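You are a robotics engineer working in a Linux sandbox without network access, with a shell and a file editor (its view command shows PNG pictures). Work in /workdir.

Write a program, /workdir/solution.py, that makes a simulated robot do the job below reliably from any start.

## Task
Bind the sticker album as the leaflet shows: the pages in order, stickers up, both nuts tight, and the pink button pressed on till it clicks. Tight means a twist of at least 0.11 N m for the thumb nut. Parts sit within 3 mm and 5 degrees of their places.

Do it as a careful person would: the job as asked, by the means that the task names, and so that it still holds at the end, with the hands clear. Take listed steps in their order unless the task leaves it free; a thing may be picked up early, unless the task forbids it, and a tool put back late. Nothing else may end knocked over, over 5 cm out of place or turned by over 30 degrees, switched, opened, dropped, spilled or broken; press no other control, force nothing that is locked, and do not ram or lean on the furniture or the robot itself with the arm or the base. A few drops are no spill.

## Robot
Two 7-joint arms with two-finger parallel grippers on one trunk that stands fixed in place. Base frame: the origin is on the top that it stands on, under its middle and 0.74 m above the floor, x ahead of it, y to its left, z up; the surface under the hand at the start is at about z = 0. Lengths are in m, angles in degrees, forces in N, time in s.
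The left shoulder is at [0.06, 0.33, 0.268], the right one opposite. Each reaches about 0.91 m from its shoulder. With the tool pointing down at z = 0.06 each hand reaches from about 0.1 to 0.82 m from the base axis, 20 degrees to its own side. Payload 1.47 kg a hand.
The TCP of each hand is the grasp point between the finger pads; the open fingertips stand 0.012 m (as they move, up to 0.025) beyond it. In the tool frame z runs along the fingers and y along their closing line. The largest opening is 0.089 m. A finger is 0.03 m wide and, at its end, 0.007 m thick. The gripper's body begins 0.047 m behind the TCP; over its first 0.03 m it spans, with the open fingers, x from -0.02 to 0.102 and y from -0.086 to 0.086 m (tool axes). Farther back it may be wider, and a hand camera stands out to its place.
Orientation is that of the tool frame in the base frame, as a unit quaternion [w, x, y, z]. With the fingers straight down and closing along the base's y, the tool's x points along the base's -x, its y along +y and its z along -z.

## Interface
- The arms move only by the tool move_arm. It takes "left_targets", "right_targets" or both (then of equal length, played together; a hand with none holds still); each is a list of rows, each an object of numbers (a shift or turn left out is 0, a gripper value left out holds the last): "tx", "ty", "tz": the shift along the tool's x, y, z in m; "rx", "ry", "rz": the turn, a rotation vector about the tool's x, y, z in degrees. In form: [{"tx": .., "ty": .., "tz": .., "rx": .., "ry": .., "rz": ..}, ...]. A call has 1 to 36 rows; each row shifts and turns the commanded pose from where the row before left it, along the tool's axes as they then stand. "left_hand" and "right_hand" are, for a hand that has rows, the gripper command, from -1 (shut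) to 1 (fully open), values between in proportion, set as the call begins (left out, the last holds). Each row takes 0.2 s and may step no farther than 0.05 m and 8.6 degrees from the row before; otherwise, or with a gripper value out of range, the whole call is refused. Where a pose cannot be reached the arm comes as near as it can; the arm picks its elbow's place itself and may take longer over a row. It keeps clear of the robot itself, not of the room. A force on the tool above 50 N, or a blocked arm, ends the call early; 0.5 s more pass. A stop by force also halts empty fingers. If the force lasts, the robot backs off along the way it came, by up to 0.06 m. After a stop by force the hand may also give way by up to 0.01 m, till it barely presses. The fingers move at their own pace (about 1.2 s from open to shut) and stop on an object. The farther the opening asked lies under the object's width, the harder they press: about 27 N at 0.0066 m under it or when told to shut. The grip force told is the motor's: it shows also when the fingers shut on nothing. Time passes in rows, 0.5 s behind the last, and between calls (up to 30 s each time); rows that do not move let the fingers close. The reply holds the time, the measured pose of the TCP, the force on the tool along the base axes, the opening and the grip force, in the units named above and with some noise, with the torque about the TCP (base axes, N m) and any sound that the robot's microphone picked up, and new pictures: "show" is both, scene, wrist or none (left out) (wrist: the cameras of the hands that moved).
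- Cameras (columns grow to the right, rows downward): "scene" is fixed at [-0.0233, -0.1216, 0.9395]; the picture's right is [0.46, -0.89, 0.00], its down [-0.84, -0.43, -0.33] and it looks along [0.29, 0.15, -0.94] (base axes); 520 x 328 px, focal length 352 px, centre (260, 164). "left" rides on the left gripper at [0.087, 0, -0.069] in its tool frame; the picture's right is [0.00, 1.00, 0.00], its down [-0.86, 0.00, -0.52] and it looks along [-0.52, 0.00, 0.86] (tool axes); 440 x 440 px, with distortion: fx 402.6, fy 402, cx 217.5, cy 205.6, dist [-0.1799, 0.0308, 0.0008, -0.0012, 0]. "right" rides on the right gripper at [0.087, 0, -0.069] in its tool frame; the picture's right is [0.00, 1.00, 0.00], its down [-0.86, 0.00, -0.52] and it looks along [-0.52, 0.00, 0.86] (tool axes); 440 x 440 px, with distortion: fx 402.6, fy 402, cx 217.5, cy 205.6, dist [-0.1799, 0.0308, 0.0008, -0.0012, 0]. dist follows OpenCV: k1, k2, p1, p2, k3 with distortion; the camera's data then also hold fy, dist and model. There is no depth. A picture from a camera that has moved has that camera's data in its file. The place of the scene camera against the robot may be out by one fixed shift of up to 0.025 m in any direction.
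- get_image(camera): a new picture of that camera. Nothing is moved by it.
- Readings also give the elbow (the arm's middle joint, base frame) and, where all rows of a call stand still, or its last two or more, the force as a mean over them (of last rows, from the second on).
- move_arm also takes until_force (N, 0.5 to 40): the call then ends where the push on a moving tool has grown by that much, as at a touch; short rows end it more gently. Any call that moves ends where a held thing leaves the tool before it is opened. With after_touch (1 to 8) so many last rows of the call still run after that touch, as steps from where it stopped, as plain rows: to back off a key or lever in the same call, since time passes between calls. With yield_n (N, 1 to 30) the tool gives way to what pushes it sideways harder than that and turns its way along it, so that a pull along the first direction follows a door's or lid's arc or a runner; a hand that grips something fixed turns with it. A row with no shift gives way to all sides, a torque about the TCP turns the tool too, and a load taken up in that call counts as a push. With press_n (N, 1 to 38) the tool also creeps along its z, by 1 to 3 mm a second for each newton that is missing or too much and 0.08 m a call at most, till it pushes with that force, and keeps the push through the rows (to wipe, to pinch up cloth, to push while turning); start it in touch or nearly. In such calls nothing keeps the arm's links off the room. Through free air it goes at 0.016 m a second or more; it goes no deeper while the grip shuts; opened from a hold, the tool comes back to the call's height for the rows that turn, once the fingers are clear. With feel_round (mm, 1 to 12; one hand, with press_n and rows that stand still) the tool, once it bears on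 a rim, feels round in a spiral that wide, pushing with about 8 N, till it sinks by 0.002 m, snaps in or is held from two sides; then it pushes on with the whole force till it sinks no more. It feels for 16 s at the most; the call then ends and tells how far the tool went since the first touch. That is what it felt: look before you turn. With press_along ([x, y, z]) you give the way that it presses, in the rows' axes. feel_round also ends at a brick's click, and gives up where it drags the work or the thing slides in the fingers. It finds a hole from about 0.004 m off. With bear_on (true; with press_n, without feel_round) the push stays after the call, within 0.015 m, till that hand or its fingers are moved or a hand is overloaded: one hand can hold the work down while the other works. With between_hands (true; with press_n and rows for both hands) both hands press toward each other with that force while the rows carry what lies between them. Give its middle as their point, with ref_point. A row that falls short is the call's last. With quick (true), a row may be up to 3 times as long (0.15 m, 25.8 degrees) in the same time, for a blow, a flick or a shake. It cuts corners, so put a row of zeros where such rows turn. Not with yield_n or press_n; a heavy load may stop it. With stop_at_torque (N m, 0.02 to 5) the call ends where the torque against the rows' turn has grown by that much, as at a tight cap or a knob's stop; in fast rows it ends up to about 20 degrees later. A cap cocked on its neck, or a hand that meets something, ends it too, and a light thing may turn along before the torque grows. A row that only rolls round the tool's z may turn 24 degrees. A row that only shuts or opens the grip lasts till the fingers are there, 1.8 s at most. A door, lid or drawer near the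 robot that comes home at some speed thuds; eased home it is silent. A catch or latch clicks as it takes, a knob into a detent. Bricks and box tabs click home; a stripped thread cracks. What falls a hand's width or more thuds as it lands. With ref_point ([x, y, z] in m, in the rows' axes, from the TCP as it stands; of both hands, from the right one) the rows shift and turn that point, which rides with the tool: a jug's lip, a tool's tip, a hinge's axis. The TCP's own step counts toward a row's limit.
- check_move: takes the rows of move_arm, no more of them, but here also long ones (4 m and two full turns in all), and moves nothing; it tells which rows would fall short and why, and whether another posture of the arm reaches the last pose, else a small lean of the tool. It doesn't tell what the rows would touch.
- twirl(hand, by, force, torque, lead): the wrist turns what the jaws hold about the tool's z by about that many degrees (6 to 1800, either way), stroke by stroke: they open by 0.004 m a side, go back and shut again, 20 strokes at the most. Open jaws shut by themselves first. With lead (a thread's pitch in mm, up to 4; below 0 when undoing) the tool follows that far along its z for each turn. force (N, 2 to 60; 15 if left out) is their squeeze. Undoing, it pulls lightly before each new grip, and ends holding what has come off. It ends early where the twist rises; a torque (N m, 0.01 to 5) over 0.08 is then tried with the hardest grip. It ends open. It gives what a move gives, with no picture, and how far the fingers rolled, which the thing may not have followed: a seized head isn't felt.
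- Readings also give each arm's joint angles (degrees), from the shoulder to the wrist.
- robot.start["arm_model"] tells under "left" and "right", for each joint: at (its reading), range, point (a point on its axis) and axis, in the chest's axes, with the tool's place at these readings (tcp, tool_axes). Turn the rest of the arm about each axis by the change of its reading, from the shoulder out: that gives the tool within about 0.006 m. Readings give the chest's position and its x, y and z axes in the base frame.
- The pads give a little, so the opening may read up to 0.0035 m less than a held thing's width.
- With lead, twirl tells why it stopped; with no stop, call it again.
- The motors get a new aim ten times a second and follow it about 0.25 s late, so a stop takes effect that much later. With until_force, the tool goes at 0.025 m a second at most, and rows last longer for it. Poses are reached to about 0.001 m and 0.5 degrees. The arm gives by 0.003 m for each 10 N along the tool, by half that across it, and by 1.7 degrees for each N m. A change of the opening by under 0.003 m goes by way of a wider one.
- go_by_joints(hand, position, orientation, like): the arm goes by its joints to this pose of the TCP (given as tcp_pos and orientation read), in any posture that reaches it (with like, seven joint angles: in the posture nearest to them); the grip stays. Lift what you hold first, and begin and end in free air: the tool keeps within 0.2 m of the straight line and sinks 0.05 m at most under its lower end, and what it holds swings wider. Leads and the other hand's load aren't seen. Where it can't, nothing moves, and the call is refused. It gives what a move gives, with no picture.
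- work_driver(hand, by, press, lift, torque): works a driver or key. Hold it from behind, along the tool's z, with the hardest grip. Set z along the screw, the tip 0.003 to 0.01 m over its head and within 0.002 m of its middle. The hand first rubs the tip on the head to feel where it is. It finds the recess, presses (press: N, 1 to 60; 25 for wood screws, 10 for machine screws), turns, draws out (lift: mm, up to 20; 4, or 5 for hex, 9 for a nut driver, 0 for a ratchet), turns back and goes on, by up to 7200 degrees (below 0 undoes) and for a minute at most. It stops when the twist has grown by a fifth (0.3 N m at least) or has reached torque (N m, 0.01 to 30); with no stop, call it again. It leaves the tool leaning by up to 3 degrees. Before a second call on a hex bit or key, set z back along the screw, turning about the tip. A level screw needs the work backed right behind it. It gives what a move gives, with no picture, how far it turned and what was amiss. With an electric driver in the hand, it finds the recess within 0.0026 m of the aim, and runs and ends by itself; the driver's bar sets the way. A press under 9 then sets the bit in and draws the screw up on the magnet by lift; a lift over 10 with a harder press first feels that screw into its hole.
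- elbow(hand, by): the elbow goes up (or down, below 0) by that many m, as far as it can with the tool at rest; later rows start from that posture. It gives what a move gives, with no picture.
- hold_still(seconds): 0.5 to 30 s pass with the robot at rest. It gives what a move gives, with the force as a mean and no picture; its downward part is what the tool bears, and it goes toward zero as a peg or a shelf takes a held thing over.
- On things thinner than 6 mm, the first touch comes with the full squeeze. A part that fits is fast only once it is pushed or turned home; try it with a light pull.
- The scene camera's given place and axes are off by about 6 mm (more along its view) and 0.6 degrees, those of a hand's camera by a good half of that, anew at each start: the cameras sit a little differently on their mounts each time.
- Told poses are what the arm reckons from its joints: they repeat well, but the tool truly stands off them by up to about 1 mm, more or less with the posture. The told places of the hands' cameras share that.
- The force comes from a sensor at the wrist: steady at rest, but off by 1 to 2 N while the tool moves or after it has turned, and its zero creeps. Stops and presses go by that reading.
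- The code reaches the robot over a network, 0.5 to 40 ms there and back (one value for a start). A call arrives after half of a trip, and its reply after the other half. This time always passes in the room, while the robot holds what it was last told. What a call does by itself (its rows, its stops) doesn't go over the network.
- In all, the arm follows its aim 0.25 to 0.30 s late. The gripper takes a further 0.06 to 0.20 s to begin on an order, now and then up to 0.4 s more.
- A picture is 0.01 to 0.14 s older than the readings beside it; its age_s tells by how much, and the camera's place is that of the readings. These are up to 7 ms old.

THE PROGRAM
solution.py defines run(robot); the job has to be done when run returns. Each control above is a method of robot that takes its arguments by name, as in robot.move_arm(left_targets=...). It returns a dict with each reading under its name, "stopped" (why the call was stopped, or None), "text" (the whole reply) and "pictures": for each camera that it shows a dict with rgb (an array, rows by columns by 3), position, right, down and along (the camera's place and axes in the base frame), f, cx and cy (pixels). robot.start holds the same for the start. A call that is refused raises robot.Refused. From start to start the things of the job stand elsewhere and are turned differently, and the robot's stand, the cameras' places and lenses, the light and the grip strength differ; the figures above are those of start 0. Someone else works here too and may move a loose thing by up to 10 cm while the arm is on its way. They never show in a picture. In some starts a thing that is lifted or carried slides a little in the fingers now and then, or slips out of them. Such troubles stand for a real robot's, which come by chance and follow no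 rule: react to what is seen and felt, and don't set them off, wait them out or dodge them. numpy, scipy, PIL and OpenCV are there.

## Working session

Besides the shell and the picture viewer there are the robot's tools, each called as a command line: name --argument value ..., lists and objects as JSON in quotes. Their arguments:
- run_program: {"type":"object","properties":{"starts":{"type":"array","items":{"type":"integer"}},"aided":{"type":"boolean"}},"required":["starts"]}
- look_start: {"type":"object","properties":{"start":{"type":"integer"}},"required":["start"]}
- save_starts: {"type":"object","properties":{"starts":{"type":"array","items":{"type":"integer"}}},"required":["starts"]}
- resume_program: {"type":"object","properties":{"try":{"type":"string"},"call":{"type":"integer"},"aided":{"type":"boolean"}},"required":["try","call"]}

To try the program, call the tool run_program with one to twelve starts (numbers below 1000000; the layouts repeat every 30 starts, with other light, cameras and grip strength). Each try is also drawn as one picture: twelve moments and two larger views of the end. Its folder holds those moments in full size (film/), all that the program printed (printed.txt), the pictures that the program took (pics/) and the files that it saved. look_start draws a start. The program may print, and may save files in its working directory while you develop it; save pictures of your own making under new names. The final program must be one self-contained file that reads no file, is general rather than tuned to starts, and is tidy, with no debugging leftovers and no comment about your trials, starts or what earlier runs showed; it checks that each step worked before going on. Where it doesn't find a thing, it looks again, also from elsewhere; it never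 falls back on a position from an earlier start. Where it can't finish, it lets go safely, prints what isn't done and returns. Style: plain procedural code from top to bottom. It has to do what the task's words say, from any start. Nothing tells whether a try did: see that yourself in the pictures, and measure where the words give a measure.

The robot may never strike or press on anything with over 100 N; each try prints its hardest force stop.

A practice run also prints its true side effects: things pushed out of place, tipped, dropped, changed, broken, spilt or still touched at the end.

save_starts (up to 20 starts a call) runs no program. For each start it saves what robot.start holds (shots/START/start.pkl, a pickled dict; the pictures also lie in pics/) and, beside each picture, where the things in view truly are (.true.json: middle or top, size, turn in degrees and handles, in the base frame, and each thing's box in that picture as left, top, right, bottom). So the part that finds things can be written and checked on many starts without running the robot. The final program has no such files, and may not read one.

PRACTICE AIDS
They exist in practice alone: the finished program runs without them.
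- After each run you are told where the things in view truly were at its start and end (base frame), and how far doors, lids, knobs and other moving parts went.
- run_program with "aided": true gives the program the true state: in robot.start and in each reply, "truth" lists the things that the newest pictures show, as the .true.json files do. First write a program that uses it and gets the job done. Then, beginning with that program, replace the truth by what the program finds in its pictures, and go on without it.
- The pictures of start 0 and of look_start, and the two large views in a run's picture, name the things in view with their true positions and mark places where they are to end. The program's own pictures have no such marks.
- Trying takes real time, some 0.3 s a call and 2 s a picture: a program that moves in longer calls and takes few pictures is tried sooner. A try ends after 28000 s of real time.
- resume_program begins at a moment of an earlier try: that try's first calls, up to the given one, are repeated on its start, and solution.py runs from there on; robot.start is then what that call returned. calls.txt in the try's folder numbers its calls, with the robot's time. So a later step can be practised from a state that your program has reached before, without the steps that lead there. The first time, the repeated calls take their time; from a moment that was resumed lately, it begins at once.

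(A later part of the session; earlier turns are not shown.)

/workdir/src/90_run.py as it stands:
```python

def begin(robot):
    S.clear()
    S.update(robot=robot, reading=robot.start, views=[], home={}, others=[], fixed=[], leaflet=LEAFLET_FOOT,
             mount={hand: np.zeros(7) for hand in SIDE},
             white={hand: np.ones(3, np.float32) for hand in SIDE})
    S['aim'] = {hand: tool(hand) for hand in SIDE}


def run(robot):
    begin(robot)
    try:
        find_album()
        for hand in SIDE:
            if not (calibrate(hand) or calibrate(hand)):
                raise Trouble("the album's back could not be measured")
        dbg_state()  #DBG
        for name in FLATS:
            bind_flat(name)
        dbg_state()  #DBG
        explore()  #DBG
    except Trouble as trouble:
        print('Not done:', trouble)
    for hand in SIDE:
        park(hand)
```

```bash
cd /workdir; ls; wc -l src/*; cat build.sh; cat src/00_head.py src/10_arm.py
```

```text
build.sh
dev
out
pics
runs
shots
solution.py
src
start0
  124 src/00_head.py
  229 src/10_arm.py
   61 src/15_room.py
  379 src/20_see.py
  188 src/30_flat.py
  134 src/40_small.py
  170 src/50_round.py
   25 src/90_run.py
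   40 src/95_dbg.py
 1350 total
#!/bin/bash
cd /workdir
if [ "$1" = final ]; then cat src/[0-8]*.py src/90_run.py | grep -v '#DBG' > solution.py; else cat src/*.py $1 > solution.py; fi
python3 -c "import ast;ast.parse(open('solution.py').read())" && wc -l solution.py
"""Binds the sticker album: six pages, cover, spine bar, two thumb nuts, press button.

Poses are 4 x 4 matrices in the base frame. A flat part's frame lies in the middle of its top
face, x toward its holes, y along its length. Lengths are in m, angles in degrees.
"""
from itertools import chain

import cv2
import numpy as np
from scipy.optimize import least_squares

# The parts, as the leaflet orders them. Each page has its index tab at its own place.
PAGES = ('red', 'orange', 'yellow', 'green', 'blue', 'purple')
FLATS = PAGES + ('cover', 'bar')
TAB_Y = dict(zip(PAGES, (0.05, 0.03, 0.01, -0.01, -0.03, -0.05)))
HALF_LENGTH = 0.06
HALF_WIDTH = dict.fromkeys(PAGES + ('cover', 'back'), 0.026) | {'bar': 0.009}
THICK = dict.fromkeys(PAGES, 0.0025) | {'cover': 0.003, 'bar': 0.006, 'back': 0.0037}
POST_X, POST_Y, POST_HEIGHT = 0.017, 0.04, 0.033
STUD_X, STUD_Y, STUD_HEIGHT = -0.012, -0.042, 0.005
# Radius and height of the rims that make up a round part, from its bore's end on.
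PROFILE = {'nut': ((0.0067, 0), (0.0093, 0.0039), (0.0094, 0.0118), (0.004, 0.0128)),
           'button': ((0.0083, 0), (0.0091, 0.0084), (0.0063, 0.0112), (0.002, 0.012))}
HEIGHT = {'nut': 0.013, 'button': 0.012}
DIAMETER = {'nut': 0.019, 'button': 0.018}
BOARD_Z = 0.009
BOARD_HALF = (0.16, 0.295)
SUPPORT_HEIGHT = 0.008
LEAFLET_FOOT, LEAFLET_SLOPE = 0.18, 1.37
# Hue, its spread and the range of saturation of each part in a white-balanced picture.
COLOUR = {'red': (0, 9, 0.42, 1), 'orange': (26, 8, 0.5, 1), 'yellow': (52, 9, 0.45, 1),
          'green': (135, 22, 0.25, 1), 'blue': (217, 12, 0.35, 1), 'purple': (266, 18, 0.25, 1),
          'cover': (188, 14, 0.35, 1), 'back': (188, 14, 0.35, 1), 'bar': (-8, 29, 0.08, 0.46),
          'nut': (44, 13, 0.42, 1), 'button': (338, 20, 0.16, 0.55)}

# The robot. SIDE is the sign of y on a hand's own side.
SIDE = {'left': 1, 'right': -1}
OTHER = {'left': 'right', 'right': 'left'}
FULL_GAP = 0.0888
FINGER_HALF = 0.015
GAPS = (0.0, 0.013, 0.022, 0.031, 0.044, 0.053, 0.062, 0.071, 0.0888)
TIP_DEPTHS = (0.0254, 0.0254, 0.0253, 0.0248, 0.0237, 0.0225, 0.0206, 0.0185, 0.0123)
TRAVEL_Z = 0.15

S = {}


class Trouble(Exception):
    """A step that could not be done."""


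# ---------------------------------------------------------------- geometry

def rot(vector):
    return cv2.Rodrigues(np.asarray(vector, float))[0]


def rotvec(matrix):
    return cv2.Rodrigues(np.ascontiguousarray(matrix))[0].ravel()


def rot_z(angle):
    return rot([0, 0, np.radians(angle)])


def frame(position, rotation=np.eye(3)):
    pose = np.eye(4)
    pose[:3, :3], pose[:3, 3] = rotation, position
    return pose


def inverse(pose):
    return frame(-pose[:3, :3].T @ pose[:3, 3], pose[:3, :3].T)


def apply(pose, points):
    return np.asarray(points, float) @ pose[:3, :3].T + pose[:3, 3]


def nudge(pose, change):
    return pose @ frame(change[:3], rot(change[3:6]))


def shifted(pose, shift):
    return frame(pose[:3, 3] + shift, pose[:3, :3])


def at_height(pose, z):
    return shifted(pose, [0, 0, z - pose[2, 3]])


def grid(xs, ys):
    return np.array([[x, y, 0.0] for x in xs for y in ys])


def unit(vector):
    return np.asarray(vector, float) / np.linalg.norm(vector)


def wrap(angle):
    return (angle + 180) % 360 - 180


def heading(vector):
    return np.degrees(np.arctan2(vector[1], vector[0]))


def slant(axis):
    return np.degrees(np.arccos(np.clip(axis[2], -1, 1)))


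def tool_pose(position, yaw, lean=0.0):
    """Fingers down, the camera looking toward yaw; lean tips the fingers that way too."""
    return frame(position, rot_z(yaw) @ np.diag([-1.0, 1, -1]) @ rot([0, -np.radians(lean), 0]))


def tool_yaw(pose):
    return wrap(heading(pose[:3, 1]) - 90)


def tip_depth(gap):
    """How far the fingertips stand beyond the TCP."""
    return float(np.interp(gap, GAPS, TIP_DEPTHS))


# ---------------------------------------------------------------- arm model

def shoulder(hand):
    return np.array([0.06, 0.33 * SIDE[hand]])


def arm_at(hand, joints):
    """The TCP's pose and each joint's point and axis at these joint angles."""
    model = S['robot'].start['arm_model'][hand]
    pose, points, axes = frame(S['robot'].start['chest position']), [], []
    for rest, point, axis, angle in zip(model['at'], model['point'], model['axis'], joints):
        points.append(apply(pose, point))
        axes.append(pose[:3, :3] @ unit(axis))
        turn = rot(unit(axis) * np.radians(angle - rest))
        pose = pose @ frame(point - turn @ point, turn)
    tcp = pose @ frame(model['tcp'], np.transpose(model['tool_axes']))
    return tcp, np.array(points), np.array(axes)


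def azimuth(hand, position):
    """The direction from the shoulder, counted toward the other arm."""
    return -SIDE[hand] * heading(position[:2] - shoulder(hand))


def wrist_roll(hand, pose):
    """About what the last joint reads in this pose."""
    return wrap(azimuth(hand, pose[:3, 3]) + SIDE[hand] * tool_yaw(pose) - 180)


def joints_for(hand, pose, first):
    """The joint angles for a pose with the first joint given, or None."""
    joints = np.array([first, -5, azimuth(hand, pose[:3, 3]) - first, 125, 0, 50,
                       wrist_roll(hand, pose)])
    for _ in range(40):
        tcp, points, axes = arm_at(hand, joints)
        error = np.r_[pose[:3, 3] - tcp[:3, 3], 0.3 * rotvec(pose[:3, :3] @ tcp[:3, :3].T)]
        if np.abs(error).max() < 3e-4:
            low, high = np.transpose(S['robot'].start['arm_model'][hand]['range'])
            margin = np.array([5, 5, 5, 2, 5, 5, 8])
            return joints if np.all((joints > low + margin) & (joints < high - margin)) else None
        jac = np.vstack([np.cross(axes, tcp[:3, 3] - points).T, 0.3 * axes.T])[:, 1:]
        step = np.linalg.solve(jac.T @ jac + 1e-4 * np.eye(6), jac.T @ error)
        joints[1:] += np.degrees(step * min(1, 0.4 / np.abs(step).max()))
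    return None


def posture(hand, poses):
    """Joint angles for the first pose from which all poses are reached with the elbow up and
    not swung outward, where the room's wall may be; or None."""
    bearing = azimuth(hand, poses[-1][:3, 3])
    for first in 0.6 * bearing + np.array([0, -10, 10, -20, 20, -30, 30]):
        found = []
        for pose in poses:
            joints = joints_for(hand, pose, first)
            if joints is None:
                break
            elbow = arm_at(hand, joints)[1][3]
            if SIDE[hand] * elbow[1] > (0.355 if hand == 'right' else 0.45) or elbow[2] < 0.3:
                break
            found.append(joints)
        else:
            return found[0]
    return None


# ---------------------------------------------------------------- moving

def tool(hand):
    """The measured pose of the TCP."""
    quat = unit(S['reading'][hand + '_orientation'])
    half = np.arctan2(np.linalg.norm(quat[1:]), quat[0])
    return frame(S['reading'][hand + '_tcp_pos'], rot(2 * quat[1:] / np.sinc(half / np.pi)))


def gap(hand):
    return S['reading'][hand + '_finger_gap']


def holds(hand):
    """Whether the fingers press on something."""
    return S['reading'][hand + '_gripper_force'] > 8 and gap(hand) > 0.006


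def note(hand, reply, aim=None):
    """Keeps a reply and the commanded pose, from which the next rows count."""
    S['reading'] = reply
    now = tool(hand)
    if aim is not None:
        miss = inverse(now) @ aim
        if np.linalg.norm(miss[:3, 3]) < 0.004 and np.linalg.norm(rotvec(miss[:3, :3])) < 0.035:
            now = aim
    S['aim'][hand] = now
    dbg_call(hand, reply, aim)  #DBG
    return reply


def follow(hand, poses, **options):
    """Moves through closely spaced poses; ends at the first stop."""
    for start in range(0, len(poses), 36):
        path = [S['aim'][hand]] + poses[start:start + 36]
        rows = []
        for last, pose in zip(path, path[1:]):
            step = inverse(last) @ pose
            values = np.r_[step[:3, 3], np.degrees(rotvec(step[:3, :3]))]
            rows.append(dict(zip(('tx', 'ty', 'tz', 'rx', 'ry', 'rz'), map(float, values))))
        reply = S['robot'].move_arm(**{hand + '_targets': rows}, **options)
        aim = path[-1]
        if "on the row's line" in reply['text']:
            way = unit(aim[:3, 3] - path[0][:3, 3] + 1e-9)
            aim = shifted(aim, way * (way @ (reply[hand + '_tcp_pos'] - aim[:3, 3])))
        elif reply['stopped'] or 'press_n' in options or 'out of reach' in reply['text']:
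            aim = None
        note(hand, reply, aim)
        if aim is not path[-1]:
            break
    return reply


def line(hand, start, end, step):
    """Poses along a straight line; the wrist turns the way round that its joint allows."""
    spin = wrap(tool_yaw(end) - tool_yaw(start))
    swing = azimuth(hand, end[:3, 3]) - azimuth(hand, start[:3, 3])
    if abs(spin) > 30 and abs(wrist_roll(hand, start) + swing + SIDE[hand] * spin) > 180:
        spin -= 360 * np.sign(spin)
    rest = rotvec(start[:3, :3].T @ rot_z(-spin) @ end[:3, :3])
    shift = end[:3, 3] - start[:3, 3]
    count = int(np.ceil(max(np.linalg.norm(shift) / step,
                            (abs(spin) + np.degrees(np.linalg.norm(rest))) / 8, 1)))
    return [frame(start[:3, 3] + s * shift, rot_z(s * spin) @ start[:3, :3] @ rot(s * rest))
            for s in np.arange(1, count + 1) / count]


def glide(hand, pose, step=0.03, **options):
    return follow(hand, line(hand, S['aim'][hand], pose, step), **options)


def feel(hand, pose, force=4, step=0.003):
    """Goes toward a pose; tells whether something was touched on the way."""
    return bool(glide(hand, pose, step, until_force=force)['stopped'])


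def rise(hand, z, step=0.03):
    if S['aim'][hand][2, 3] < z - 0.002:
        glide(hand, at_height(S['aim'][hand], z), step)


def settle(hand, pose, tolerance=0.0005):
    """Goes to a pose and trims away what the joints leave over."""
    glide(hand, pose, 0.01)
    for _ in range(5):
        miss = pose[:3, 3] - tool(hand)[:3, 3]
        if np.linalg.norm(miss * [1, 1, 0.6]) < tolerance:
            break
        S['aim'][hand] = shifted(pose, -0.6 * miss)
        glide(hand, pose)


def jaws(hand, width):
    """The option that sets the fingers to a width during a move."""
    return {hand + '_hand': float(np.clip(2 * width / FULL_GAP - 1, -1, 1))}


def set_gap(hand, width):
    if abs(gap(hand) - width) > 0.001:
        follow(hand, [S['aim'][hand]], **jaws(hand, width))


def swing(hand, pose, joints):
    """Goes by the joints, through free air; failing that, along a line."""
    turn = rotvec(pose[:3, :3])
    half = np.linalg.norm(turn) / 2
    quat = np.r_[np.cos(half), turn / 2 * np.sinc(half / np.pi)]
    try:
        note(hand, S['robot'].go_by_joints(hand=hand, position=pose[:3, 3].tolist(),
                                           orientation=quat.tolist(), like=joints.tolist()), pose)
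    except S['robot'].Refused:
        print('REFUSED', sys.exc_info()[1], fmt(pose))  #DBG
        glide(hand, pose, until_force=10)


def is_at(hand, pose):
    miss = inverse(tool(hand)) @ pose
    return np.linalg.norm(miss[:3, 3]) < 0.006 and np.linalg.norm(rotvec(miss[:3, :3])) < 0.05


def park(hand):
    """Takes a hand high and out of the other's way."""
    side = SIDE[hand]
    y = max(0.34, side * S['middle'][1] + 0.4) if 'middle' in S else 0.36
    pose = tool_pose([0.45, side * y, 0.38], 90 * side)
    if np.linalg.norm(tool(hand)[:3, 3] - pose[:3, 3]) > 0.03:
        rise(hand, TRAVEL_Z)
        swing(hand, pose, posture(hand, [pose]))


def travel(hand, pose, then=()):
    """Brings a hand to a pose from above, in a posture that also suits the poses to come. Tells
    whether it got there."""
    high = at_height(pose, max(pose[2, 3], TRAVEL_Z))
    joints = posture(hand, [high, pose, *then])
    if joints is None:
        return False
    park(OTHER[hand])
    rise(hand, TRAVEL_Z)
    swing(hand, high, joints)
    if pose[2, 3] < high[2, 3] and is_at(hand, high):
        glide(hand, pose)
    return is_at(hand, pose)


def reaches(hand, pose):
    return posture(hand, [at_height(pose, max(pose[2, 3], TRAVEL_Z)), pose]) is not None


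def carry(hand, pose):
    """Takes what the hand holds along a level line that keeps off the arm's own base."""
    poses = line(hand, S['aim'][hand], pose, 0.025)
    least = min(0.24, *(np.linalg.norm(p[:2, 3] - shoulder(hand)) for p in (poses[0], pose)))
    for p in poses:
        out = p[:2, 3] - shoulder(hand)
        p[:2, 3] = shoulder(hand) + unit(out) * max(least, np.linalg.norm(out))
    follow(hand, poses)


def hands_for(position):
    """Both hands, the better placed one first."""
    return sorted(SIDE, key=lambda hand: abs(np.linalg.norm(position[:2] - shoulder(hand)) - 0.36))
```

```bash
cd /workdir; cat src/15_room.py src/20_see.py
```

```text
# ---------------------------------------------------------------- the room

def floor_at(points, margin=0.0):
    """The height of the board or, beside it, of the table."""
    return BOARD_Z * np.all(np.abs(points[..., :2] - S['middle'][:2]) - margin < BOARD_HALF, axis=-1)


def tall_at(points):
    """The height of the leaning leaflet, the camera's post and the arms' bases."""
    x, y = (points[:, :2] - S['middle'][:2]).T
    height = np.clip((x - S['leaflet']) * LEAFLET_SLOPE, 0, 0.28) * (np.abs(y) < 0.33)
    for x_most, y_most, top in ((0.085, 0.05, 0.12), (0.045, 0.045, 1.0)):
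        height[(points[:, 0] < x_most) & (np.abs(points[:, 1]) < y_most)] = top
    for hand in SIDE:
        distance = np.linalg.norm(points[:, :2] - shoulder(hand), axis=1)
        height[distance < np.interp(points[:, 2], [0.05, 0.2], [0.085, 0.12])] = 1.0
    return height


def low_at(points, margin):
    """The height of the board and of what stands on it, each thing widened by a margin."""
    height, z = floor_at(points, margin), S['middle'][2]
    boxes = [(pose, 0, y, 0.019, 0.006, BOARD_Z + SUPPORT_HEIGHT)
             for pose in S['home'].values() for y in (-0.025, 0.025)]
    album, cover = S['album']['left'], z + stack_height('bar')
    boxes += [(album, 0, 0, 0.035, 0.069, z + 0.002), (album, -0.003, 0, 0.031, 0.062, cover),
              (album, POST_X, 0, 0.01, 0.062, cover + THICK['bar']),
              (album, STUD_X, STUD_Y, 0.004, 0.004, cover + STUD_HEIGHT)]
    boxes += [(album, POST_X, y, 0.004, 0.004, z + POST_HEIGHT) for y in (-POST_Y, POST_Y)]
    boxes += [(frame(place), 0, 0, 0.011, 0.011, place[2] + 0.01)
              for place in S['others'] + S['fixed']]
    for pose, x, y, half_x, half_y, top in boxes:
        outside = np.abs(apply(inverse(pose), points)[:, :2] - [x, y]) - [half_x, half_y]
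        height = np.maximum(height, top * np.all(outside < margin, axis=1))
    return height


def hand_points(opening):
    """Points on the outside of the fingers, the gripper and the wrist, in the tool's frame."""
    tip, across = tip_depth(opening), np.linspace(-FINGER_HALF, FINGER_HALF, 7)
    parts = [grid(across, [-opening / 2 - thick, opening / 2 + thick]) + [0, 0, tip - up]
             for thick, up in ((-0.004, 0), (0, 0), (0.004, 0), (0.008, 0), (0.013, 0.016), (0.03, 0.04))]
    parts += [grid(np.linspace(-0.02, 0.102, 7), np.linspace(-0.086, 0.086, 9)) + [0, 0, z]
              for z in (-0.047, -0.077)]
    parts += [grid([-0.05, 0, 0.05, 0.12], [-0.05, 0, 0.05]) + [0, 0, z]
              for z in (-0.11, -0.16, -0.22)]
    return np.vstack(parts)


def clearance(pose, opening, margin=0.001):
    """How far the hand at a pose is above the things under it."""
    points = apply(pose, hand_points(opening))
    return (points[:, 2] - np.maximum(tall_at(points), low_at(points, margin))).min()


def has_room(pose, opening):
    """Whether the hand at a pose is clear of the tall things."""
    points = apply(pose, hand_points(opening))
    return np.all(np.maximum(points[:, 2], 0) >= tall_at(points))

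# ---------------------------------------------------------------- pictures

def look(hand):
    """A new picture from a hand at rest, with its colours balanced."""
    pic = dict(follow(hand, [S['aim'][hand]], show='wrist')['pictures'][hand])
    return prepare(pic, hand, tool(hand), gap(hand))


def prepare(pic, hand, pose, opening):
    rgb = pic['rgb'].astype(np.float32)
    bright = rgb.max(2)
    plain = (bright - rgb.min(2) < 0.35 * bright) & (bright > 60) & (bright < 245)
    if plain.mean() > 0.2:
        S['white'][hand] = np.median(rgb[plain] / rgb[plain].mean(1)[:, None], 0)
    smooth = cv2.GaussianBlur(rgb / S['white'][hand], (0, 0), 0.8)
    u, _, v = np.linalg.svd(np.transpose([pic['right'], pic['down'], pic['along']]))
    pic.update(hand=hand, tool=pose, gap=opening, told=frame(pic['position'], u @ v), smooth=smooth,
               hsv=cv2.cvtColor(smooth / 255, cv2.COLOR_RGB2HSV))
    dbg_pic(pic)  #DBG
    return pic


def camera(pic):
    """The camera's pose, with its mount's error taken out."""
    return nudge(pic['told'], S['mount'][pic['hand']])


def lens(pic):
    scale = 1 + S['mount'][pic['hand']][6]
    return np.array([pic['f'], pic['fy']]) * scale, np.array([pic['cx'], pic['cy']])


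def project(pic, points):
    local = apply(inverse(camera(pic)), points)
    depth = np.maximum(local[..., 2], 1e-4)
    x, y = np.clip(local[..., 0] / depth, -1, 1), np.clip(local[..., 1] / depth, -1, 1)
    k1, k2, p1, p2, k3 = pic['dist']
    r = x * x + y * y
    radial = 1 + r * (k1 + r * (k2 + r * k3))
    focal, centre = lens(pic)
    return centre + focal * np.stack([x * radial + 2 * p1 * x * y + p2 * (r + 2 * x * x),
                                      y * radial + 2 * p2 * x * y + p1 * (r + 2 * y * y)], -1)


def rays(pic, pixels):
    focal, centre = lens(pic)
    flat = ((np.asarray(pixels, float) - centre) / focal).reshape(-1, 1, 2)
    flat = cv2.undistortPoints(flat, np.eye(3), np.asarray(pic['dist'], float))[:, 0]
    return np.c_[flat, np.ones(len(flat))] @ camera(pic)[:3, :3].T


def on_plane(pic, pixels, z):
    eye, directions = camera(pic)[:3, 3], rays(pic, pixels)
    return eye + directions * ((z - eye[2]) / np.minimum(directions[:, 2], -0.05))[:, None]


def sample(image, pixels):
    pixels = pixels.reshape(len(pixels), -1, 2).astype(np.float32)
    return cv2.remap(image, pixels[..., 0], pixels[..., 1], cv2.INTER_LINEAR,
                     borderMode=cv2.BORDER_REPLICATE)


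def in_view(pic, points, margin=0.001):
    """Which points lie in the picture and not behind a finger."""
    pixels = project(pic, points)
    seen = np.all((pixels > 4) & (pixels < np.array(pic['rgb'].shape[1::-1]) - 5), axis=1)
    back = inverse(pic['tool'])
    eye, ends = apply(back, camera(pic)[:3, 3]), apply(back, points)
    tip = tip_depth(pic['gap'])
    for x in np.linspace(-FINGER_HALF - margin, FINGER_HALF + margin, 12):
        share = (x - eye[0]) / np.minimum(ends[:, 0] - eye[0], -1e-6)
        _, y, z = (eye + share[:, None] * (ends - eye)).T
        thickness = np.interp(tip - z, [0.012, 0.016, 0.04], [0.007, 0.012, 0.03])
        across = np.abs(y) - pic['gap'] / 2
        seen &= ~((share < 1.02) & (z < tip + margin) & (across > -margin)
                  & (across < thickness + margin))
    return seen


def coloured(hsv, name):
    hue, spread, least, most = COLOUR[name]
    return ((np.abs(wrap(hsv[..., 0] - hue)) < spread) & (hsv[..., 1] > least)
            & (hsv[..., 1] <= most) & (hsv[..., 2] > 0.12))


def share_coloured(pic, name, points):
    """The share of these points that show the part's colour; nan if few are in view."""
    seen = in_view(pic, points)
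    if seen.sum() < 0.2 * len(points):
        return np.nan
    return coloured(sample(pic['hsv'], project(pic, points[seen])), name).mean()


def patches(pic, name):
    """The outlines of the patches that have a part's colour."""
    mask = coloured(pic['hsv'], name).astype(np.uint8)
    mask = cv2.morphologyEx(mask, cv2.MORPH_CLOSE, np.ones((3, 3), np.uint8))
    mask = cv2.morphologyEx(mask, cv2.MORPH_OPEN, np.ones((3, 3), np.uint8))
    contours = cv2.findContours(mask, cv2.RETR_EXTERNAL, cv2.CHAIN_APPROX_NONE)[0]
    return [c[:, 0] for c in contours if cv2.contourArea(c) > 30]


# ---------------------------------------------------------------- seeing flat parts

def rest_height(name):
    """The height of a part's top as it is laid out."""
    return BOARD_Z + THICK[name] + (0 if name == 'back' else SUPPORT_HEIGHT)


def pictured_share(pic, name, pose, x):
    """How much of a lengthwise band is taken up by stickers or the label."""
    band = grid(x + np.array([-0.002, 0, 0.002]), np.linspace(-0.05, 0.05, 40))
    return 1 - share_coloured(pic, name, apply(pose, band))


def shows_margin(pic, name, pose):
    """Whether the plain margin along the holes has this part's colour."""
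    margin = grid([HALF_WIDTH[name] - 0.004], np.linspace(-0.055, 0.055, 30))
    return share_coloured(pic, name, apply(pose, margin)) > 0.5


def fit_patch(pic, name, contour, guess):
    """Lifts and tilts a rough pose till the part's outline lies on a patch's. Gives the pose and
    the share of the patch's outline that agrees."""
    eye, directions = camera(pic)[:3, 3], rays(pic, contour[::max(1, len(contour) // 100)])
    spread = np.array([0.01, 0.01, 0.006, 0.08, 0.08, 0.1])

    def outside(change):
        back = inverse(nudge(guess, change) @ frame([0, 0, -THICK[name] / 2]))
        start, ways = apply(back, eye), directions @ back[:3, :3].T
        local = start[:2] - ways[:, :2] * start[2] / np.minimum(ways[:, 2:], -0.05)
        return (np.abs(local) - [HALF_WIDTH[name], HALF_LENGTH]).max(1)

    change = np.zeros(6)
    for soft in (0.004, 0.0015):
        change = least_squares(lambda x: np.r_[softened(outside(x) / soft), 0.7 * x / spread],
                               change, x_scale=spread, max_nfev=15).x
    return nudge(guess, change), np.mean(np.abs(outside(change)) < 0.0025)


def spot_flats(pic, name):
    """Rough poses of the things in a picture that look like this part, face up."""
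    z, found = rest_height(name), []
    for contour in patches(pic, name):
        ground = on_plane(pic, contour, z)[:, :2].astype(np.float32)
        middle, size, angle = cv2.minAreaRect(ground * 1000)
        if size[0] > size[1]:
            size, angle = size[::-1], angle + 90
        if not (90 < size[1] < 160 and 0.7 < size[0] / 2000 / HALF_WIDTH[name] < 2.2):
            continue
        pose = frame([*np.divide(middle, 1000), z], rot_z(wrap(2 * angle) / 2))
        pose, share = fit_patch(pic, name, contour, pose)
        if share < 0.6 or not on_table(pose[:3, 3], -0.02) or not -0.008 < pose[2, 3] < 0.06:
            continue
        if name != 'bar':
            near, far = (pictured_share(pic, name, pose, x) for x in (-0.012, 0.012))
            if not (max(near, far) < 0.2 if name == 'back' else abs(near - far) > 0.2):
                continue
            if name != 'back' and far > near:
                pose = pose @ frame([0, 0, 0], rot_z(180))
        found.append(pose)
    return found


def on_table(position, margin=0.0):
    """Whether a place lies before the leaflet, whose drawings have the parts' colours."""
    limit = S['middle'][0] + 0.21 if 'middle' in S else 0.55
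    return 0 < position[0] < limit + margin and abs(position[1]) < 0.7


def outline(name):
    """Points along the rim of a flat part's top face, and their outward directions."""
    width, points, normals = HALF_WIDTH[name], [], []
    for side in (-1, 1):
        for y in np.arange(-0.057, 0.058, 0.002):
            if side > 0 or abs(y - TAB_Y.get(name, 1)) > 0.013:
                points.append([side * width, y, 0])
                normals.append([side, 0, 0])
        for x in np.arange(0.002 - width, width - 0.0019, 0.001):
            points.append([x, side * HALF_LENGTH, 0])
            normals.append([0, side, 0])
    return np.array(points, float), np.array(normals, float)


def edge_offsets(slope, weight, offsets):
    """Where each row of slope has its best peak, and whether that is a true edge."""
    a, b, c = slope[:, :-2], slope[:, 1:-1], slope[:, 2:]
    merit = b * (weight * np.ones_like(slope))[:, 1:-1] * ((b >= a) & (b >= c))
    best = np.arange(len(slope)), merit.argmax(1)
    a, b, c = a[best], b[best], c[best]
    return offsets[1:-1][best[1]] + 0.25 * (a - c) / np.minimum(a - 2 * b + c, -1e-6), merit[best] > 1


def off_colour(profiles, colour):
    """How far pixels are from a colour in light or shade."""
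    light = np.clip(profiles @ colour / (colour @ colour), 0.4, 1.3)
    return np.linalg.norm(profiles - light[..., None] * colour, axis=-1)


def teal(profiles):
    return np.maximum(profiles[..., 2] - profiles[..., 0], 0)


def flat_edges(pic, name, pose, reach, rim):
    """Pairs points of a part's outline with the edges found near them in the picture. The
    outline is its silhouette or, with rim, that of its top face, for a part in the stack."""
    points, normals = outline(name)
    inner = apply(pose, points - 0.0025 * normals)
    if not rim:
        eye = apply(inverse(pose), camera(pic)[:3, 3])
        points[((eye - points) * normals).sum(1) > 0, 2] -= THICK[name]
    seen = in_view(pic, apply(pose, points))
    if seen.sum() < 20:
        return None
    points, normals, inner = points[seen], normals[seen], project(pic, inner[seen])
    pixels = project(pic, apply(pose, points))
    along = project(pic, apply(pose, points + 1e-4 * np.cross([0, 0, 1], normals))) - pixels
    across = along[:, ::-1] * [1, -1] / np.linalg.norm(along, axis=1)[:, None]
    across *= np.sign((across * (project(pic, apply(pose, points + 1e-4 * normals)) - pixels))
                      .sum(1))[:, None]
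    own = coloured(sample(pic['hsv'], inner), name)[:, 0]
    if own.sum() < 10:
        return None
    colour = np.median(sample(pic['smooth'], inner)[own, 0], 0)
    offsets = np.arange(-reach - 0.5, reach + 0.6, 0.5)
    inside, before, after = (
        sample(pic['smooth'], pixels[:, None] + across[:, None] * (offsets + shift)[:, None])
        for shift in (-2.5, -0.5, 0.5))
    if name == 'back':
        slope, weight, offsets = teal(before) - teal(after), 1, offsets + 0.3
    elif rim:
        slope = np.linalg.norm(after - before, axis=-1)
        weight = np.exp(-((inside - colour) ** 2).sum(-1) / (0.09 * colour @ colour))
    else:
        slope = off_colour(after, colour) - off_colour(before, colour)
        weight = 1 / (1 + (off_colour(inside, colour) / (0.08 * np.linalg.norm(colour))) ** 4)
    exact, good = edge_offsets(slope, weight, offsets)
    if good.sum() < 15:
        return None
    return points[good], (pixels + across * exact[:, None])[good], across[good], len(points)


def softened(errors):
    """Errors with the outliers tamed."""
    return np.sign(errors) * np.sqrt(np.log1p(errors ** 2))


def edge_misses(pic, pose, edges):
    points, pixels, across, _ = edges
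    return ((project(pic, apply(pose, points)) - pixels) * across).sum(1)


def fit_flat(pic, name, guess, spread, rim=False, reaches=(16, 8, 4, 3)):
    """Fits a part's outline to a picture. spread tells how far each of the six coordinates may
    be from the guess. Gives the pose and the share of the visible outline that agrees."""
    spread = np.r_[spread[:3], np.radians(spread[3:])]
    change = np.zeros(6)
    for reach in reaches:
        edges = flat_edges(pic, name, nudge(guess, change), reach, rim)
        if edges is None:
            return guess, 0.0
        soft = max(0.5, reach / 5)

        def misses(x):
            errors = edge_misses(pic, nudge(guess, x), edges) / soft
            return np.r_[softened(errors), 2 * x / spread]

        change = least_squares(misses, change, x_scale=spread, max_nfev=20).x
    pose = nudge(guess, change)
    score = (np.abs(edge_misses(pic, pose, edges)) < 1).sum() / edges[3]
    dbg_fit(pic, name, pose, edges, score)  #DBG
    return pose, score


# ---------------------------------------------------------------- finding the album

def view_pose(target, yaw, height):
    """The upright tool's pose at this height that has the target in the picture's middle."""
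    pose = tool_pose([target[0], target[1], height], yaw)
    return pose @ frame([0.6 * (height + 0.069 - target[2]) - 0.087, 0, 0])


def find_album():
    """Roughly finds the album's back in its jig."""
    park('right')
    for hand, x, y in (('left', 0.3, 0.05), ('left', 0.26, -0.05), ('left', 0.36, 0.15),
                       ('right', 0.3, -0.1), ('left', 0.2, 0.05)):
        travel(hand, tool_pose([x, y, 0.3], 0, -15))
        found = spot_flats(look(hand), 'back')
        if found:
            pose = min(found, key=lambda pose: pose[0, 3])
            S['middle'] = np.r_[pose[:2, 3], rest_height('back')]
            S['album'] = dict.fromkeys(SIDE, frame(S['middle'], rot_z(heading(pose[:3, 0]))))
            return
    raise Trouble("the album's back was not found")


def calibrate(hand):
    """Views the album's back from several sides and touches it. That gives the error of the
    camera's mount and the back's pose as this arm reckons it."""
    side, album, pics = SIDE[hand], S['album'][hand], []
    yaw = heading(album[:3, 0])
    set_gap(hand, FULL_GAP)
    for turn, height, dx, dy in ((90, 0.24, 0, 0.07), (20, 0.1, 0.025, 0), (180, 0.1, -0.025, 0),
                                 (90, 0.1, 0.03, 0), (90, 0.1, -0.03, 0)):
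        pose = view_pose(album[:3, 3] + [dx, side * dy, 0], yaw + side * turn, height)
        (glide if pics else travel)(hand, pose)
        pics.append(look(hand))
    S['views'].append(pics[0])
    rough = [min(spot_flats(pic, 'back'), default=album,
                 key=lambda pose: np.linalg.norm(pose[:3, 3] - album[:3, 3])) for pic in pics]
    rough = [fit_flat(pic, 'back', pose, (0.01, 0.01, 0.005, 3, 3, 5), True)[0]
             for pic, pose in zip(pics, rough)]
    edges = [flat_edges(pic, 'back', pose, 3, True) for pic, pose in zip(pics, rough)]
    if any(e is None for e in edges):
        return False

    width, middle = 0.02, np.mean([pose[:3, 3] for pose in rough], 0)
    level = tool_pose(middle + [0, 0, tip_depth(width)], yaw + 90 * side)
    glide(hand, at_height(level, 0.09), **jaws(hand, width))
    feel(hand, at_height(level, album[2, 3] + tip_depth(width) + 0.005), step=0.005)
    touched = feel(hand, at_height(level, album[2, 3] + tip_depth(width) - 0.005), 3, 0.001)
    z = tool(hand)[2, 3] - tip_depth(gap(hand))
    print('touch', touched, z)  #DBG
    rise(hand, 0.1)
    if not touched or abs(z - album[2, 3]) > 0.004:
        return False

    def album_at(x):
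        return frame([middle[0] + x[7], middle[1] + x[8], z], rot_z(yaw + np.degrees(x[9])))

    spread = np.array([0.003] * 3 + [0.005] * 3 + [0.007, 0.02, 0.02, 0.1])

    def misses(x):
        S['mount'][hand] = x[:7]
        errors = [edge_misses(pic, album_at(x), e) for pic, e in zip(pics, edges)]
        return np.r_[0.25 * softened(np.concatenate(errors)), x / spread]

    best = least_squares(misses, np.zeros(10), x_scale=spread).x
    error = np.median(np.abs(misses(best))) / 0.25
    S['album'][hand] = album_at(best)
    print('CAL', hand, best[:3] * 1000, np.degrees(best[3:6]), best[6], fmt(album_at(best)), 'err %.2f' % error)  #DBG
    return error < 0.7


def overviews():
    """Camera poses that between them show the whole table before the leaflet."""
    x, y = S['middle'][:2]
    for hand, dx, dy, yaw, height in (
            ('left', 0.0, 0.0, 90, 0.3), ('right', 0.0, 0.0, -90, 0.3),
            ('left', 0.0, 0.0, 0, 0.3), ('left', -0.12, 0.0, 180, 0.25),
            ('left', 0.05, 0.25, 0, 0.3), ('right', 0.05, -0.25, 0, 0.3),
            ('left', -0.1, 0.3, 130, 0.25), ('right', -0.1, -0.25, -130, 0.25),
            ('left', 0.1, 0.0, 0, 0.2), ('left', 0.0, 0.35, 70, 0.3)):
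        pose = view_pose([x + dx, y + dy, 0], yaw, height)
        if has_room(pose, FULL_GAP) and reaches(hand, pose):
            yield hand, pose


def glance(hand):
    """Looks round from higher up, for a thing that is no longer where it was."""
    set_gap(hand, FULL_GAP)
    now = S['aim'][hand]
    glide(hand, tool_pose([now[0, 3], now[1, 3], max(now[2, 3], 0.25)], tool_yaw(now)))
    S['views'] = [look(hand)]


def sightings(spot):
    """Yields what spot finds, first in the pictures at hand, then in new ones from all round."""
    for pic in S['views'][::-1]:
        yield from spot(pic)
    S['views'] = []
    for hand, pose in overviews():
        set_gap(hand, FULL_GAP)
        if travel(hand, pose):
            S['views'].append(look(hand))
            yield from spot(S['views'][-1])
```

```bash
cd /workdir; cat src/30_flat.py src/90_run.py src/95_dbg.py
```

```text
# ---------------------------------------------------------------- pages, cover and bar

def stack_height(name):
    """The height of the stack under this part, over the album's back."""
    return sum(THICK[below] for below in FLATS[:FLATS.index(name)])


def seat(hand, name):
    """Where a part belongs."""
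    return S['album'][hand] @ frame([POST_X if name == 'bar' else 0, 0,
                                     stack_height(name) + THICK[name]])


def flat_grip(name, pose, station, yaw):
    """The upright tool's pose across a part's width at a station along it, the fingertips well
    below its underside."""
    edges = apply(pose, grid([-HALF_WIDTH[name], HALF_WIDTH[name]], [station]))
    tips = edges[:, 2].min() - THICK[name] - (0.003 if name == 'bar' else 0.0055)
    z = tips + tip_depth(2 * HALF_WIDTH[name])
    return tool_pose([*edges.mean(0)[:2], z], heading(pose[:3, 1]) - 90 + yaw)


def plan_flat(name, pose, station):
    """A hand and its yaw against the part, with which that can be both taken and put in."""
    for turn in (90, -90):
        for hand in hands_for(pose[:3, 3]):
            take = flat_grip(name, pose, station, turn * SIDE[hand])
            put = flat_grip(name, seat(hand, name), station, turn * SIDE[hand])
            if (posture(hand, [at_height(take, TRAVEL_Z), at_height(take, 0.1), take]) is not None
                    and posture(hand, [put]) is not None and has_room(take, 0.07)):
                return hand, turn * SIDE[hand]
    return None, None


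def measure_flat(hand, name, guess):
    """The exact pose of a part that lies under the hand, or None."""
    pic = look(hand)
    near = [pose for pose in spot_flats(pic, name)
            if np.linalg.norm(pose[:3, 3] - guess[:3, 3]) < 0.03]
    pose = (near + [guess])[0]
    if name == 'bar' and pose[:3, 0] @ guess[:3, 0] < 0:
        pose = pose @ frame([0, 0, 0], rot_z(180))
    pose, score = fit_flat(pic, name, pose, (0.005, 0.005, 0.005, 4, 4, 5), reaches=(10, 5, 3))
    if slant(pose[:3, 2]) < 4 and abs(pose[2, 3] - rest_height(name)) < 0.005:
        eye = camera(pic)[:3, 3]
        place = eye + (pose[:3, 3] - eye) * (rest_height(name) - eye[2]) / (pose[2, 3] - eye[2])
        level, fit = fit_flat(pic, name, frame(place, rot_z(heading(pose[:3, 0]))),
                              (0.005, 0.005, 0.0001, 0.05, 0.05, 5), reaches=(5, 3))
        if fit > score - 0.15:
            pose, score = level, max(fit, score)
    return pose if score > 0.55 and shows_margin(pic, name, pose) else None


def take_flat(name, pose):
    """Looks at a part from close by and picks it up. Gives the hand and the part's pose in it."""
    width = 2 * HALF_WIDTH[name]
    if name == 'bar' and pose[0, 0] < 0:
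        pose = pose @ frame([0, 0, 0], rot_z(180))
    for station in (0, -0.017, 0.017, -0.036, 0.036):
        if abs(station - TAB_Y.get(name, 1)) < 0.0255:
            continue
        hand, yaw = plan_flat(name, pose, station)
        if hand is None:
            continue
        take = flat_grip(name, pose, station, yaw)
        set_gap(hand, FULL_GAP)
        hover = at_height(flat_grip(name, pose, 0, yaw), max(0.11, take[2, 3] + 0.06))
        if not (travel(hand, hover, [take]) or travel(hand, at_height(take, 0.11), [take])):
            continue
        pose = measure_flat(hand, name, pose)
        if pose is None:
            break
        take = flat_grip(name, pose, station, yaw)
        across = width * np.hypot(*pose[:2, 0])
        top = take[2, 3] + 0.02 + width * abs(pose[2, 0]) + 0.03 * abs(pose[2, 1])
        glide(hand, at_height(take, top), **jaws(hand, across + 0.01))
        if feel(hand, take):
            growth = tip_depth(across) - tip_depth(gap(hand))
            glide(hand, shifted(S['aim'][hand], [0, 0, growth]))
        if tool(hand)[2, 3] < take[2, 3] + 0.009:
            set_gap(hand, across - 0.012)
            if holds(hand) and across - 0.006 < gap(hand) < width + 0.003:
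                held = inverse(tool(hand)) @ pose
                S['home'].setdefault(name, pose)
                rise(hand, tool(hand)[2, 3] + 0.01, 0.005)
                return hand, held
            set_gap(hand, width + 0.01)
        rise(hand, 0.1)
    return None, None


def measure_held(hand, name, held):
    """The pose of a flat part in the hand, where it may have slid, or None."""
    pic = look(hand)
    kept, kept_score = fit_flat(pic, name, tool(hand) @ held, (0.002, 0.005, 0.0005, 0.5, 2, 2),
                                reaches=(10, 5, 3))
    best, best_score = kept, kept_score + 0.08 * (kept_score > 0.7)
    for slide, sink, tip in ((0, 0, 0), (0, -0.004, 0), (0.006, 0, 0), (-0.006, 0, 0), (0, 0, 8),
                             (0, 0, -8), (0, 0.004, 0), (0.013, 0, 0), (-0.013, 0, 0),
                             (0, 0, 17), (0, 0, -17)):
        if best_score > 0.9:
            break
        guess = tool(hand) @ held @ frame([0, slide, sink], rot([np.radians(tip), 0, 0]))
        pose, score = fit_flat(pic, name, guess, (0.002, 0.01, 0.004, 10, 4, 2))
        if score > best_score:
            best, best_score = pose, score
    return inverse(tool(hand)) @ best if best_score > 0.6 else None


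def tips_height(hand, pose):
    """The height of the lowest fingertip corner with the tool at a pose."""
    reach = gap(hand) / 2 + 0.007
    corners = grid([-FINGER_HALF, FINGER_HALF], [-reach, reach]) + [0, 0, tip_depth(gap(hand))]
    return apply(pose, corners)[:, 2].min()


def thread_flat(hand, name, held):
    """Lowers the held part over the posts, till the fingertips are just above the stack."""
    target = seat(hand, name)
    tips = S['album'][hand][2, 3] + POST_HEIGHT
    over = at_height(S['album'][hand], tips + THICK[name] + 0.014)
    rise(hand, (over @ inverse(held))[2, 3])
    if holds(hand):
        carry(hand, over @ inverse(held))
    for offset in ((0, 0), (0, 0), (0, 0.0012), (0, -0.0012), (0.0012, 0), (-0.0012, 0)):
        held = measure_held(hand, name, held) if holds(hand) else None
        if held is None:
            return False
        print('HELD', name, fmt(inverse(held)))  #DBG
        aim = shifted(target, [*offset, 0]) @ inverse(held)
        start = shifted(aim, [0, 0, tips + THICK[name] + 0.002 - target[2, 3]])
        glide(hand, shifted(start, [0, 0, 0.008]), 0.01)
        if not feel(hand, start, 5, 0.004):
            settle(hand, start)
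            if not feel(hand, shifted(start, [0, 0, -0.008]), 7, 0.001):
                short = target[2, 3] - THICK[name] + 0.001 - tips_height(hand, aim)
                feel(hand, shifted(aim, [0, 0, max(short, 0)]), 7, 0.003)
                return True
        print('BLOCKED', name)  #DBG
        rise(hand, start[2, 3] + 0.012, 0.004)
        glide(hand, over @ inverse(held), 0.01)
    return False


def is_seated(hand, name):
    """Looks whether a part lies in its place."""
    target = seat(hand, name)
    rise(hand, 0.085, 0.01)
    glide(hand, view_pose(target[:3, 3], tool_yaw(S['aim'][hand]), 0.11), **jaws(hand, FULL_GAP))
    pic = look(hand)
    pose, score = fit_flat(pic, name, target, (0.003, 0.003, 0.003, 3, 3, 3), True, (6, 4, 3))
    miss = inverse(target) @ pose
    print('SEAT', name, fmt(miss), '%.2f' % score, shows_margin(pic, name, target))  #DBG
    return (score > 0.45 and np.linalg.norm(miss[:2, 3]) < 0.003 and abs(miss[2, 3]) < 0.004
            and slant(miss[:3, 2]) < 3.5 and shows_margin(pic, name, target))


def put_back(hand, name, held):
    """Lays a part down where it was first found."""
    pose = S['home'][name] @ inverse(held)
    rise(hand, 0.09)
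    carry(hand, at_height(pose, 0.09))
    glide(hand, shifted(pose, [0, 0, 0.015]))
    feel(hand, shifted(pose, [0, 0, -0.004]))


def bind_flat(name):
    """Puts a page, the cover or the bar on the posts."""
    for _ in range(8):
        hand = None
        for guess in sightings(lambda pic: spot_flats(pic, name)):
            hand, held = take_flat(name, guess)
            if hand:
                break
        if hand is None:
            break
        threaded = thread_flat(hand, name, held)
        if not threaded and holds(hand):
            put_back(hand, name, held)
        if holds(hand):
            set_gap(hand, gap(hand) + 0.008)
        if threaded and is_seated(hand, name):
            return
        print('NOT SEATED', name, threaded)  #DBG
        rise(hand, 0.1)
        glance(hand)
    raise Trouble(f'the {name} part is not on the posts')

def begin(robot):
    S.clear()
    S.update(robot=robot, reading=robot.start, views=[], home={}, others=[], fixed=[], leaflet=LEAFLET_FOOT,
             mount={hand: np.zeros(7) for hand in SIDE},
             white={hand: np.ones(3, np.float32) for hand in SIDE})
    S['aim'] = {hand: tool(hand) for hand in SIDE}


def run(robot):
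    begin(robot)
    try:
        find_album()
        for hand in SIDE:
            if not (calibrate(hand) or calibrate(hand)):
                raise Trouble("the album's back could not be measured")
        dbg_state()  #DBG
        for name in FLATS:
            bind_flat(name)
        dbg_state()  #DBG
        explore()  #DBG
    except Trouble as trouble:
        print('Not done:', trouble)
    for hand in SIDE:
        park(hand)
import sys, pickle  #DBG
np.set_printoptions(precision=2, suppress=True, linewidth=200)
import builtins, os
def print(*a, **k):
    if not DBG['save'] or str(a[0]).startswith(('Not done', 'Done', '!')): builtins.print(*a, **k)
    if DBG['save']:
        with open('log.txt', 'a') as f: builtins.print(*a, file=f)
DBG = dict(n=0, calls=0, save=True)
def fmt(T):
    return '[%.1f %.1f %.1f | %.1f %.1f %.1f]' % (*(T[:3, 3] * 1000), *np.degrees([np.arcsin(np.clip(-T[1, 2], -1, 1)), np.arcsin(np.clip(T[0, 2], -1, 1))]), heading(T[:3, 0]))
def dbg_call(hand, r, aim):
    DBG['calls'] += 1
    f = sys._getframe(2); names = []
    while f and len(names) < 4:
        if f.f_code.co_name not in ('follow', 'glide'): names.append(f.f_code.co_name)
        f = f.f_back
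    T = tool(hand)
    extra = [l for l in r['text'].split('\n') if not any(l.startswith(k) for k in ('clock', 'left_', 'right_', 'chest', 'stops so', 'hardest', 'left joints allow', 'right joints allow', 'pictures'))]
    print('  .%d %.0fs %s %s [%.1f %.1f %.1f] y%.0f s%.0f' % (DBG['calls'], r['clock'], hand[0], '<'.join(names[:2]), *(T[:3, 3] * 1000), tool_yaw(T), slant(-T[:3, 2])), 'e', None if aim is None else ((T[:3, 3] - aim[:3, 3]) * 1000).round(1), 'F', r[hand + '_wrist_force'], 'g%.1f/%.0f' % (gap(hand) * 1000, r[hand + '_gripper_force']), 'el%.2f' % r[hand + '_elbow'][1], 'J4,7=%.0f,%.0f' % (r[hand + '_joint angles'][3], r[hand + '_joint angles'][6]), ' ; '.join(extra)[:400])
def dbg_pic(pic):
    if 'n' in pic: return
    DBG['n'] += 1; pic['n'] = DBG['n']
    if DBG['save']:
        print('  PIC', pic['n'])
        pickle.dump({k: v for k, v in pic.items() if k not in ('smooth', 'hsv')} | dict(S={k: S.get(k) for k in ('mount', 'album', 'middle', 'white')}), open('p%03d.pkl' % pic['n'], 'wb'))
def dbg_draw(pic, tag, model, found):
    im = cv2.resize(pic['rgb'], None, fx=2, fy=2, interpolation=cv2.INTER_CUBIC)
    for pts, col in ((found, (255, 0, 255)), (model, (0, 255, 0))):
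        for p in pts: cv2.circle(im, tuple(np.round((p * 2 + 0.5) * 8).astype(int).tolist()), 8, col, -1, cv2.LINE_AA, 3)
    cv2.putText(im, tag, (5, 870), 0, 0.7, (255, 255, 0), 2)
    DBG['last'] = im
    if DBG['save']: cv2.imwrite('f%03d.jpg' % pic['n'], im[..., ::-1])
def dbg_fit(pic, name, pose, edges, score):
    print('  FIT', pic['n'], name, fmt(pose), '%.2f' % score, edges[3])
    dbg_draw(pic, '%s %.2f' % (name, score), project(pic, apply(pose, edges[0])), edges[1])
def dbg_state():
    print('STATE at call', DBG['calls'])
    pickle.dump({k: v for k, v in S.items() if k not in ('robot', 'views', 'reading')}, open('state.pkl', 'wb'))
def explore():
    pass
```

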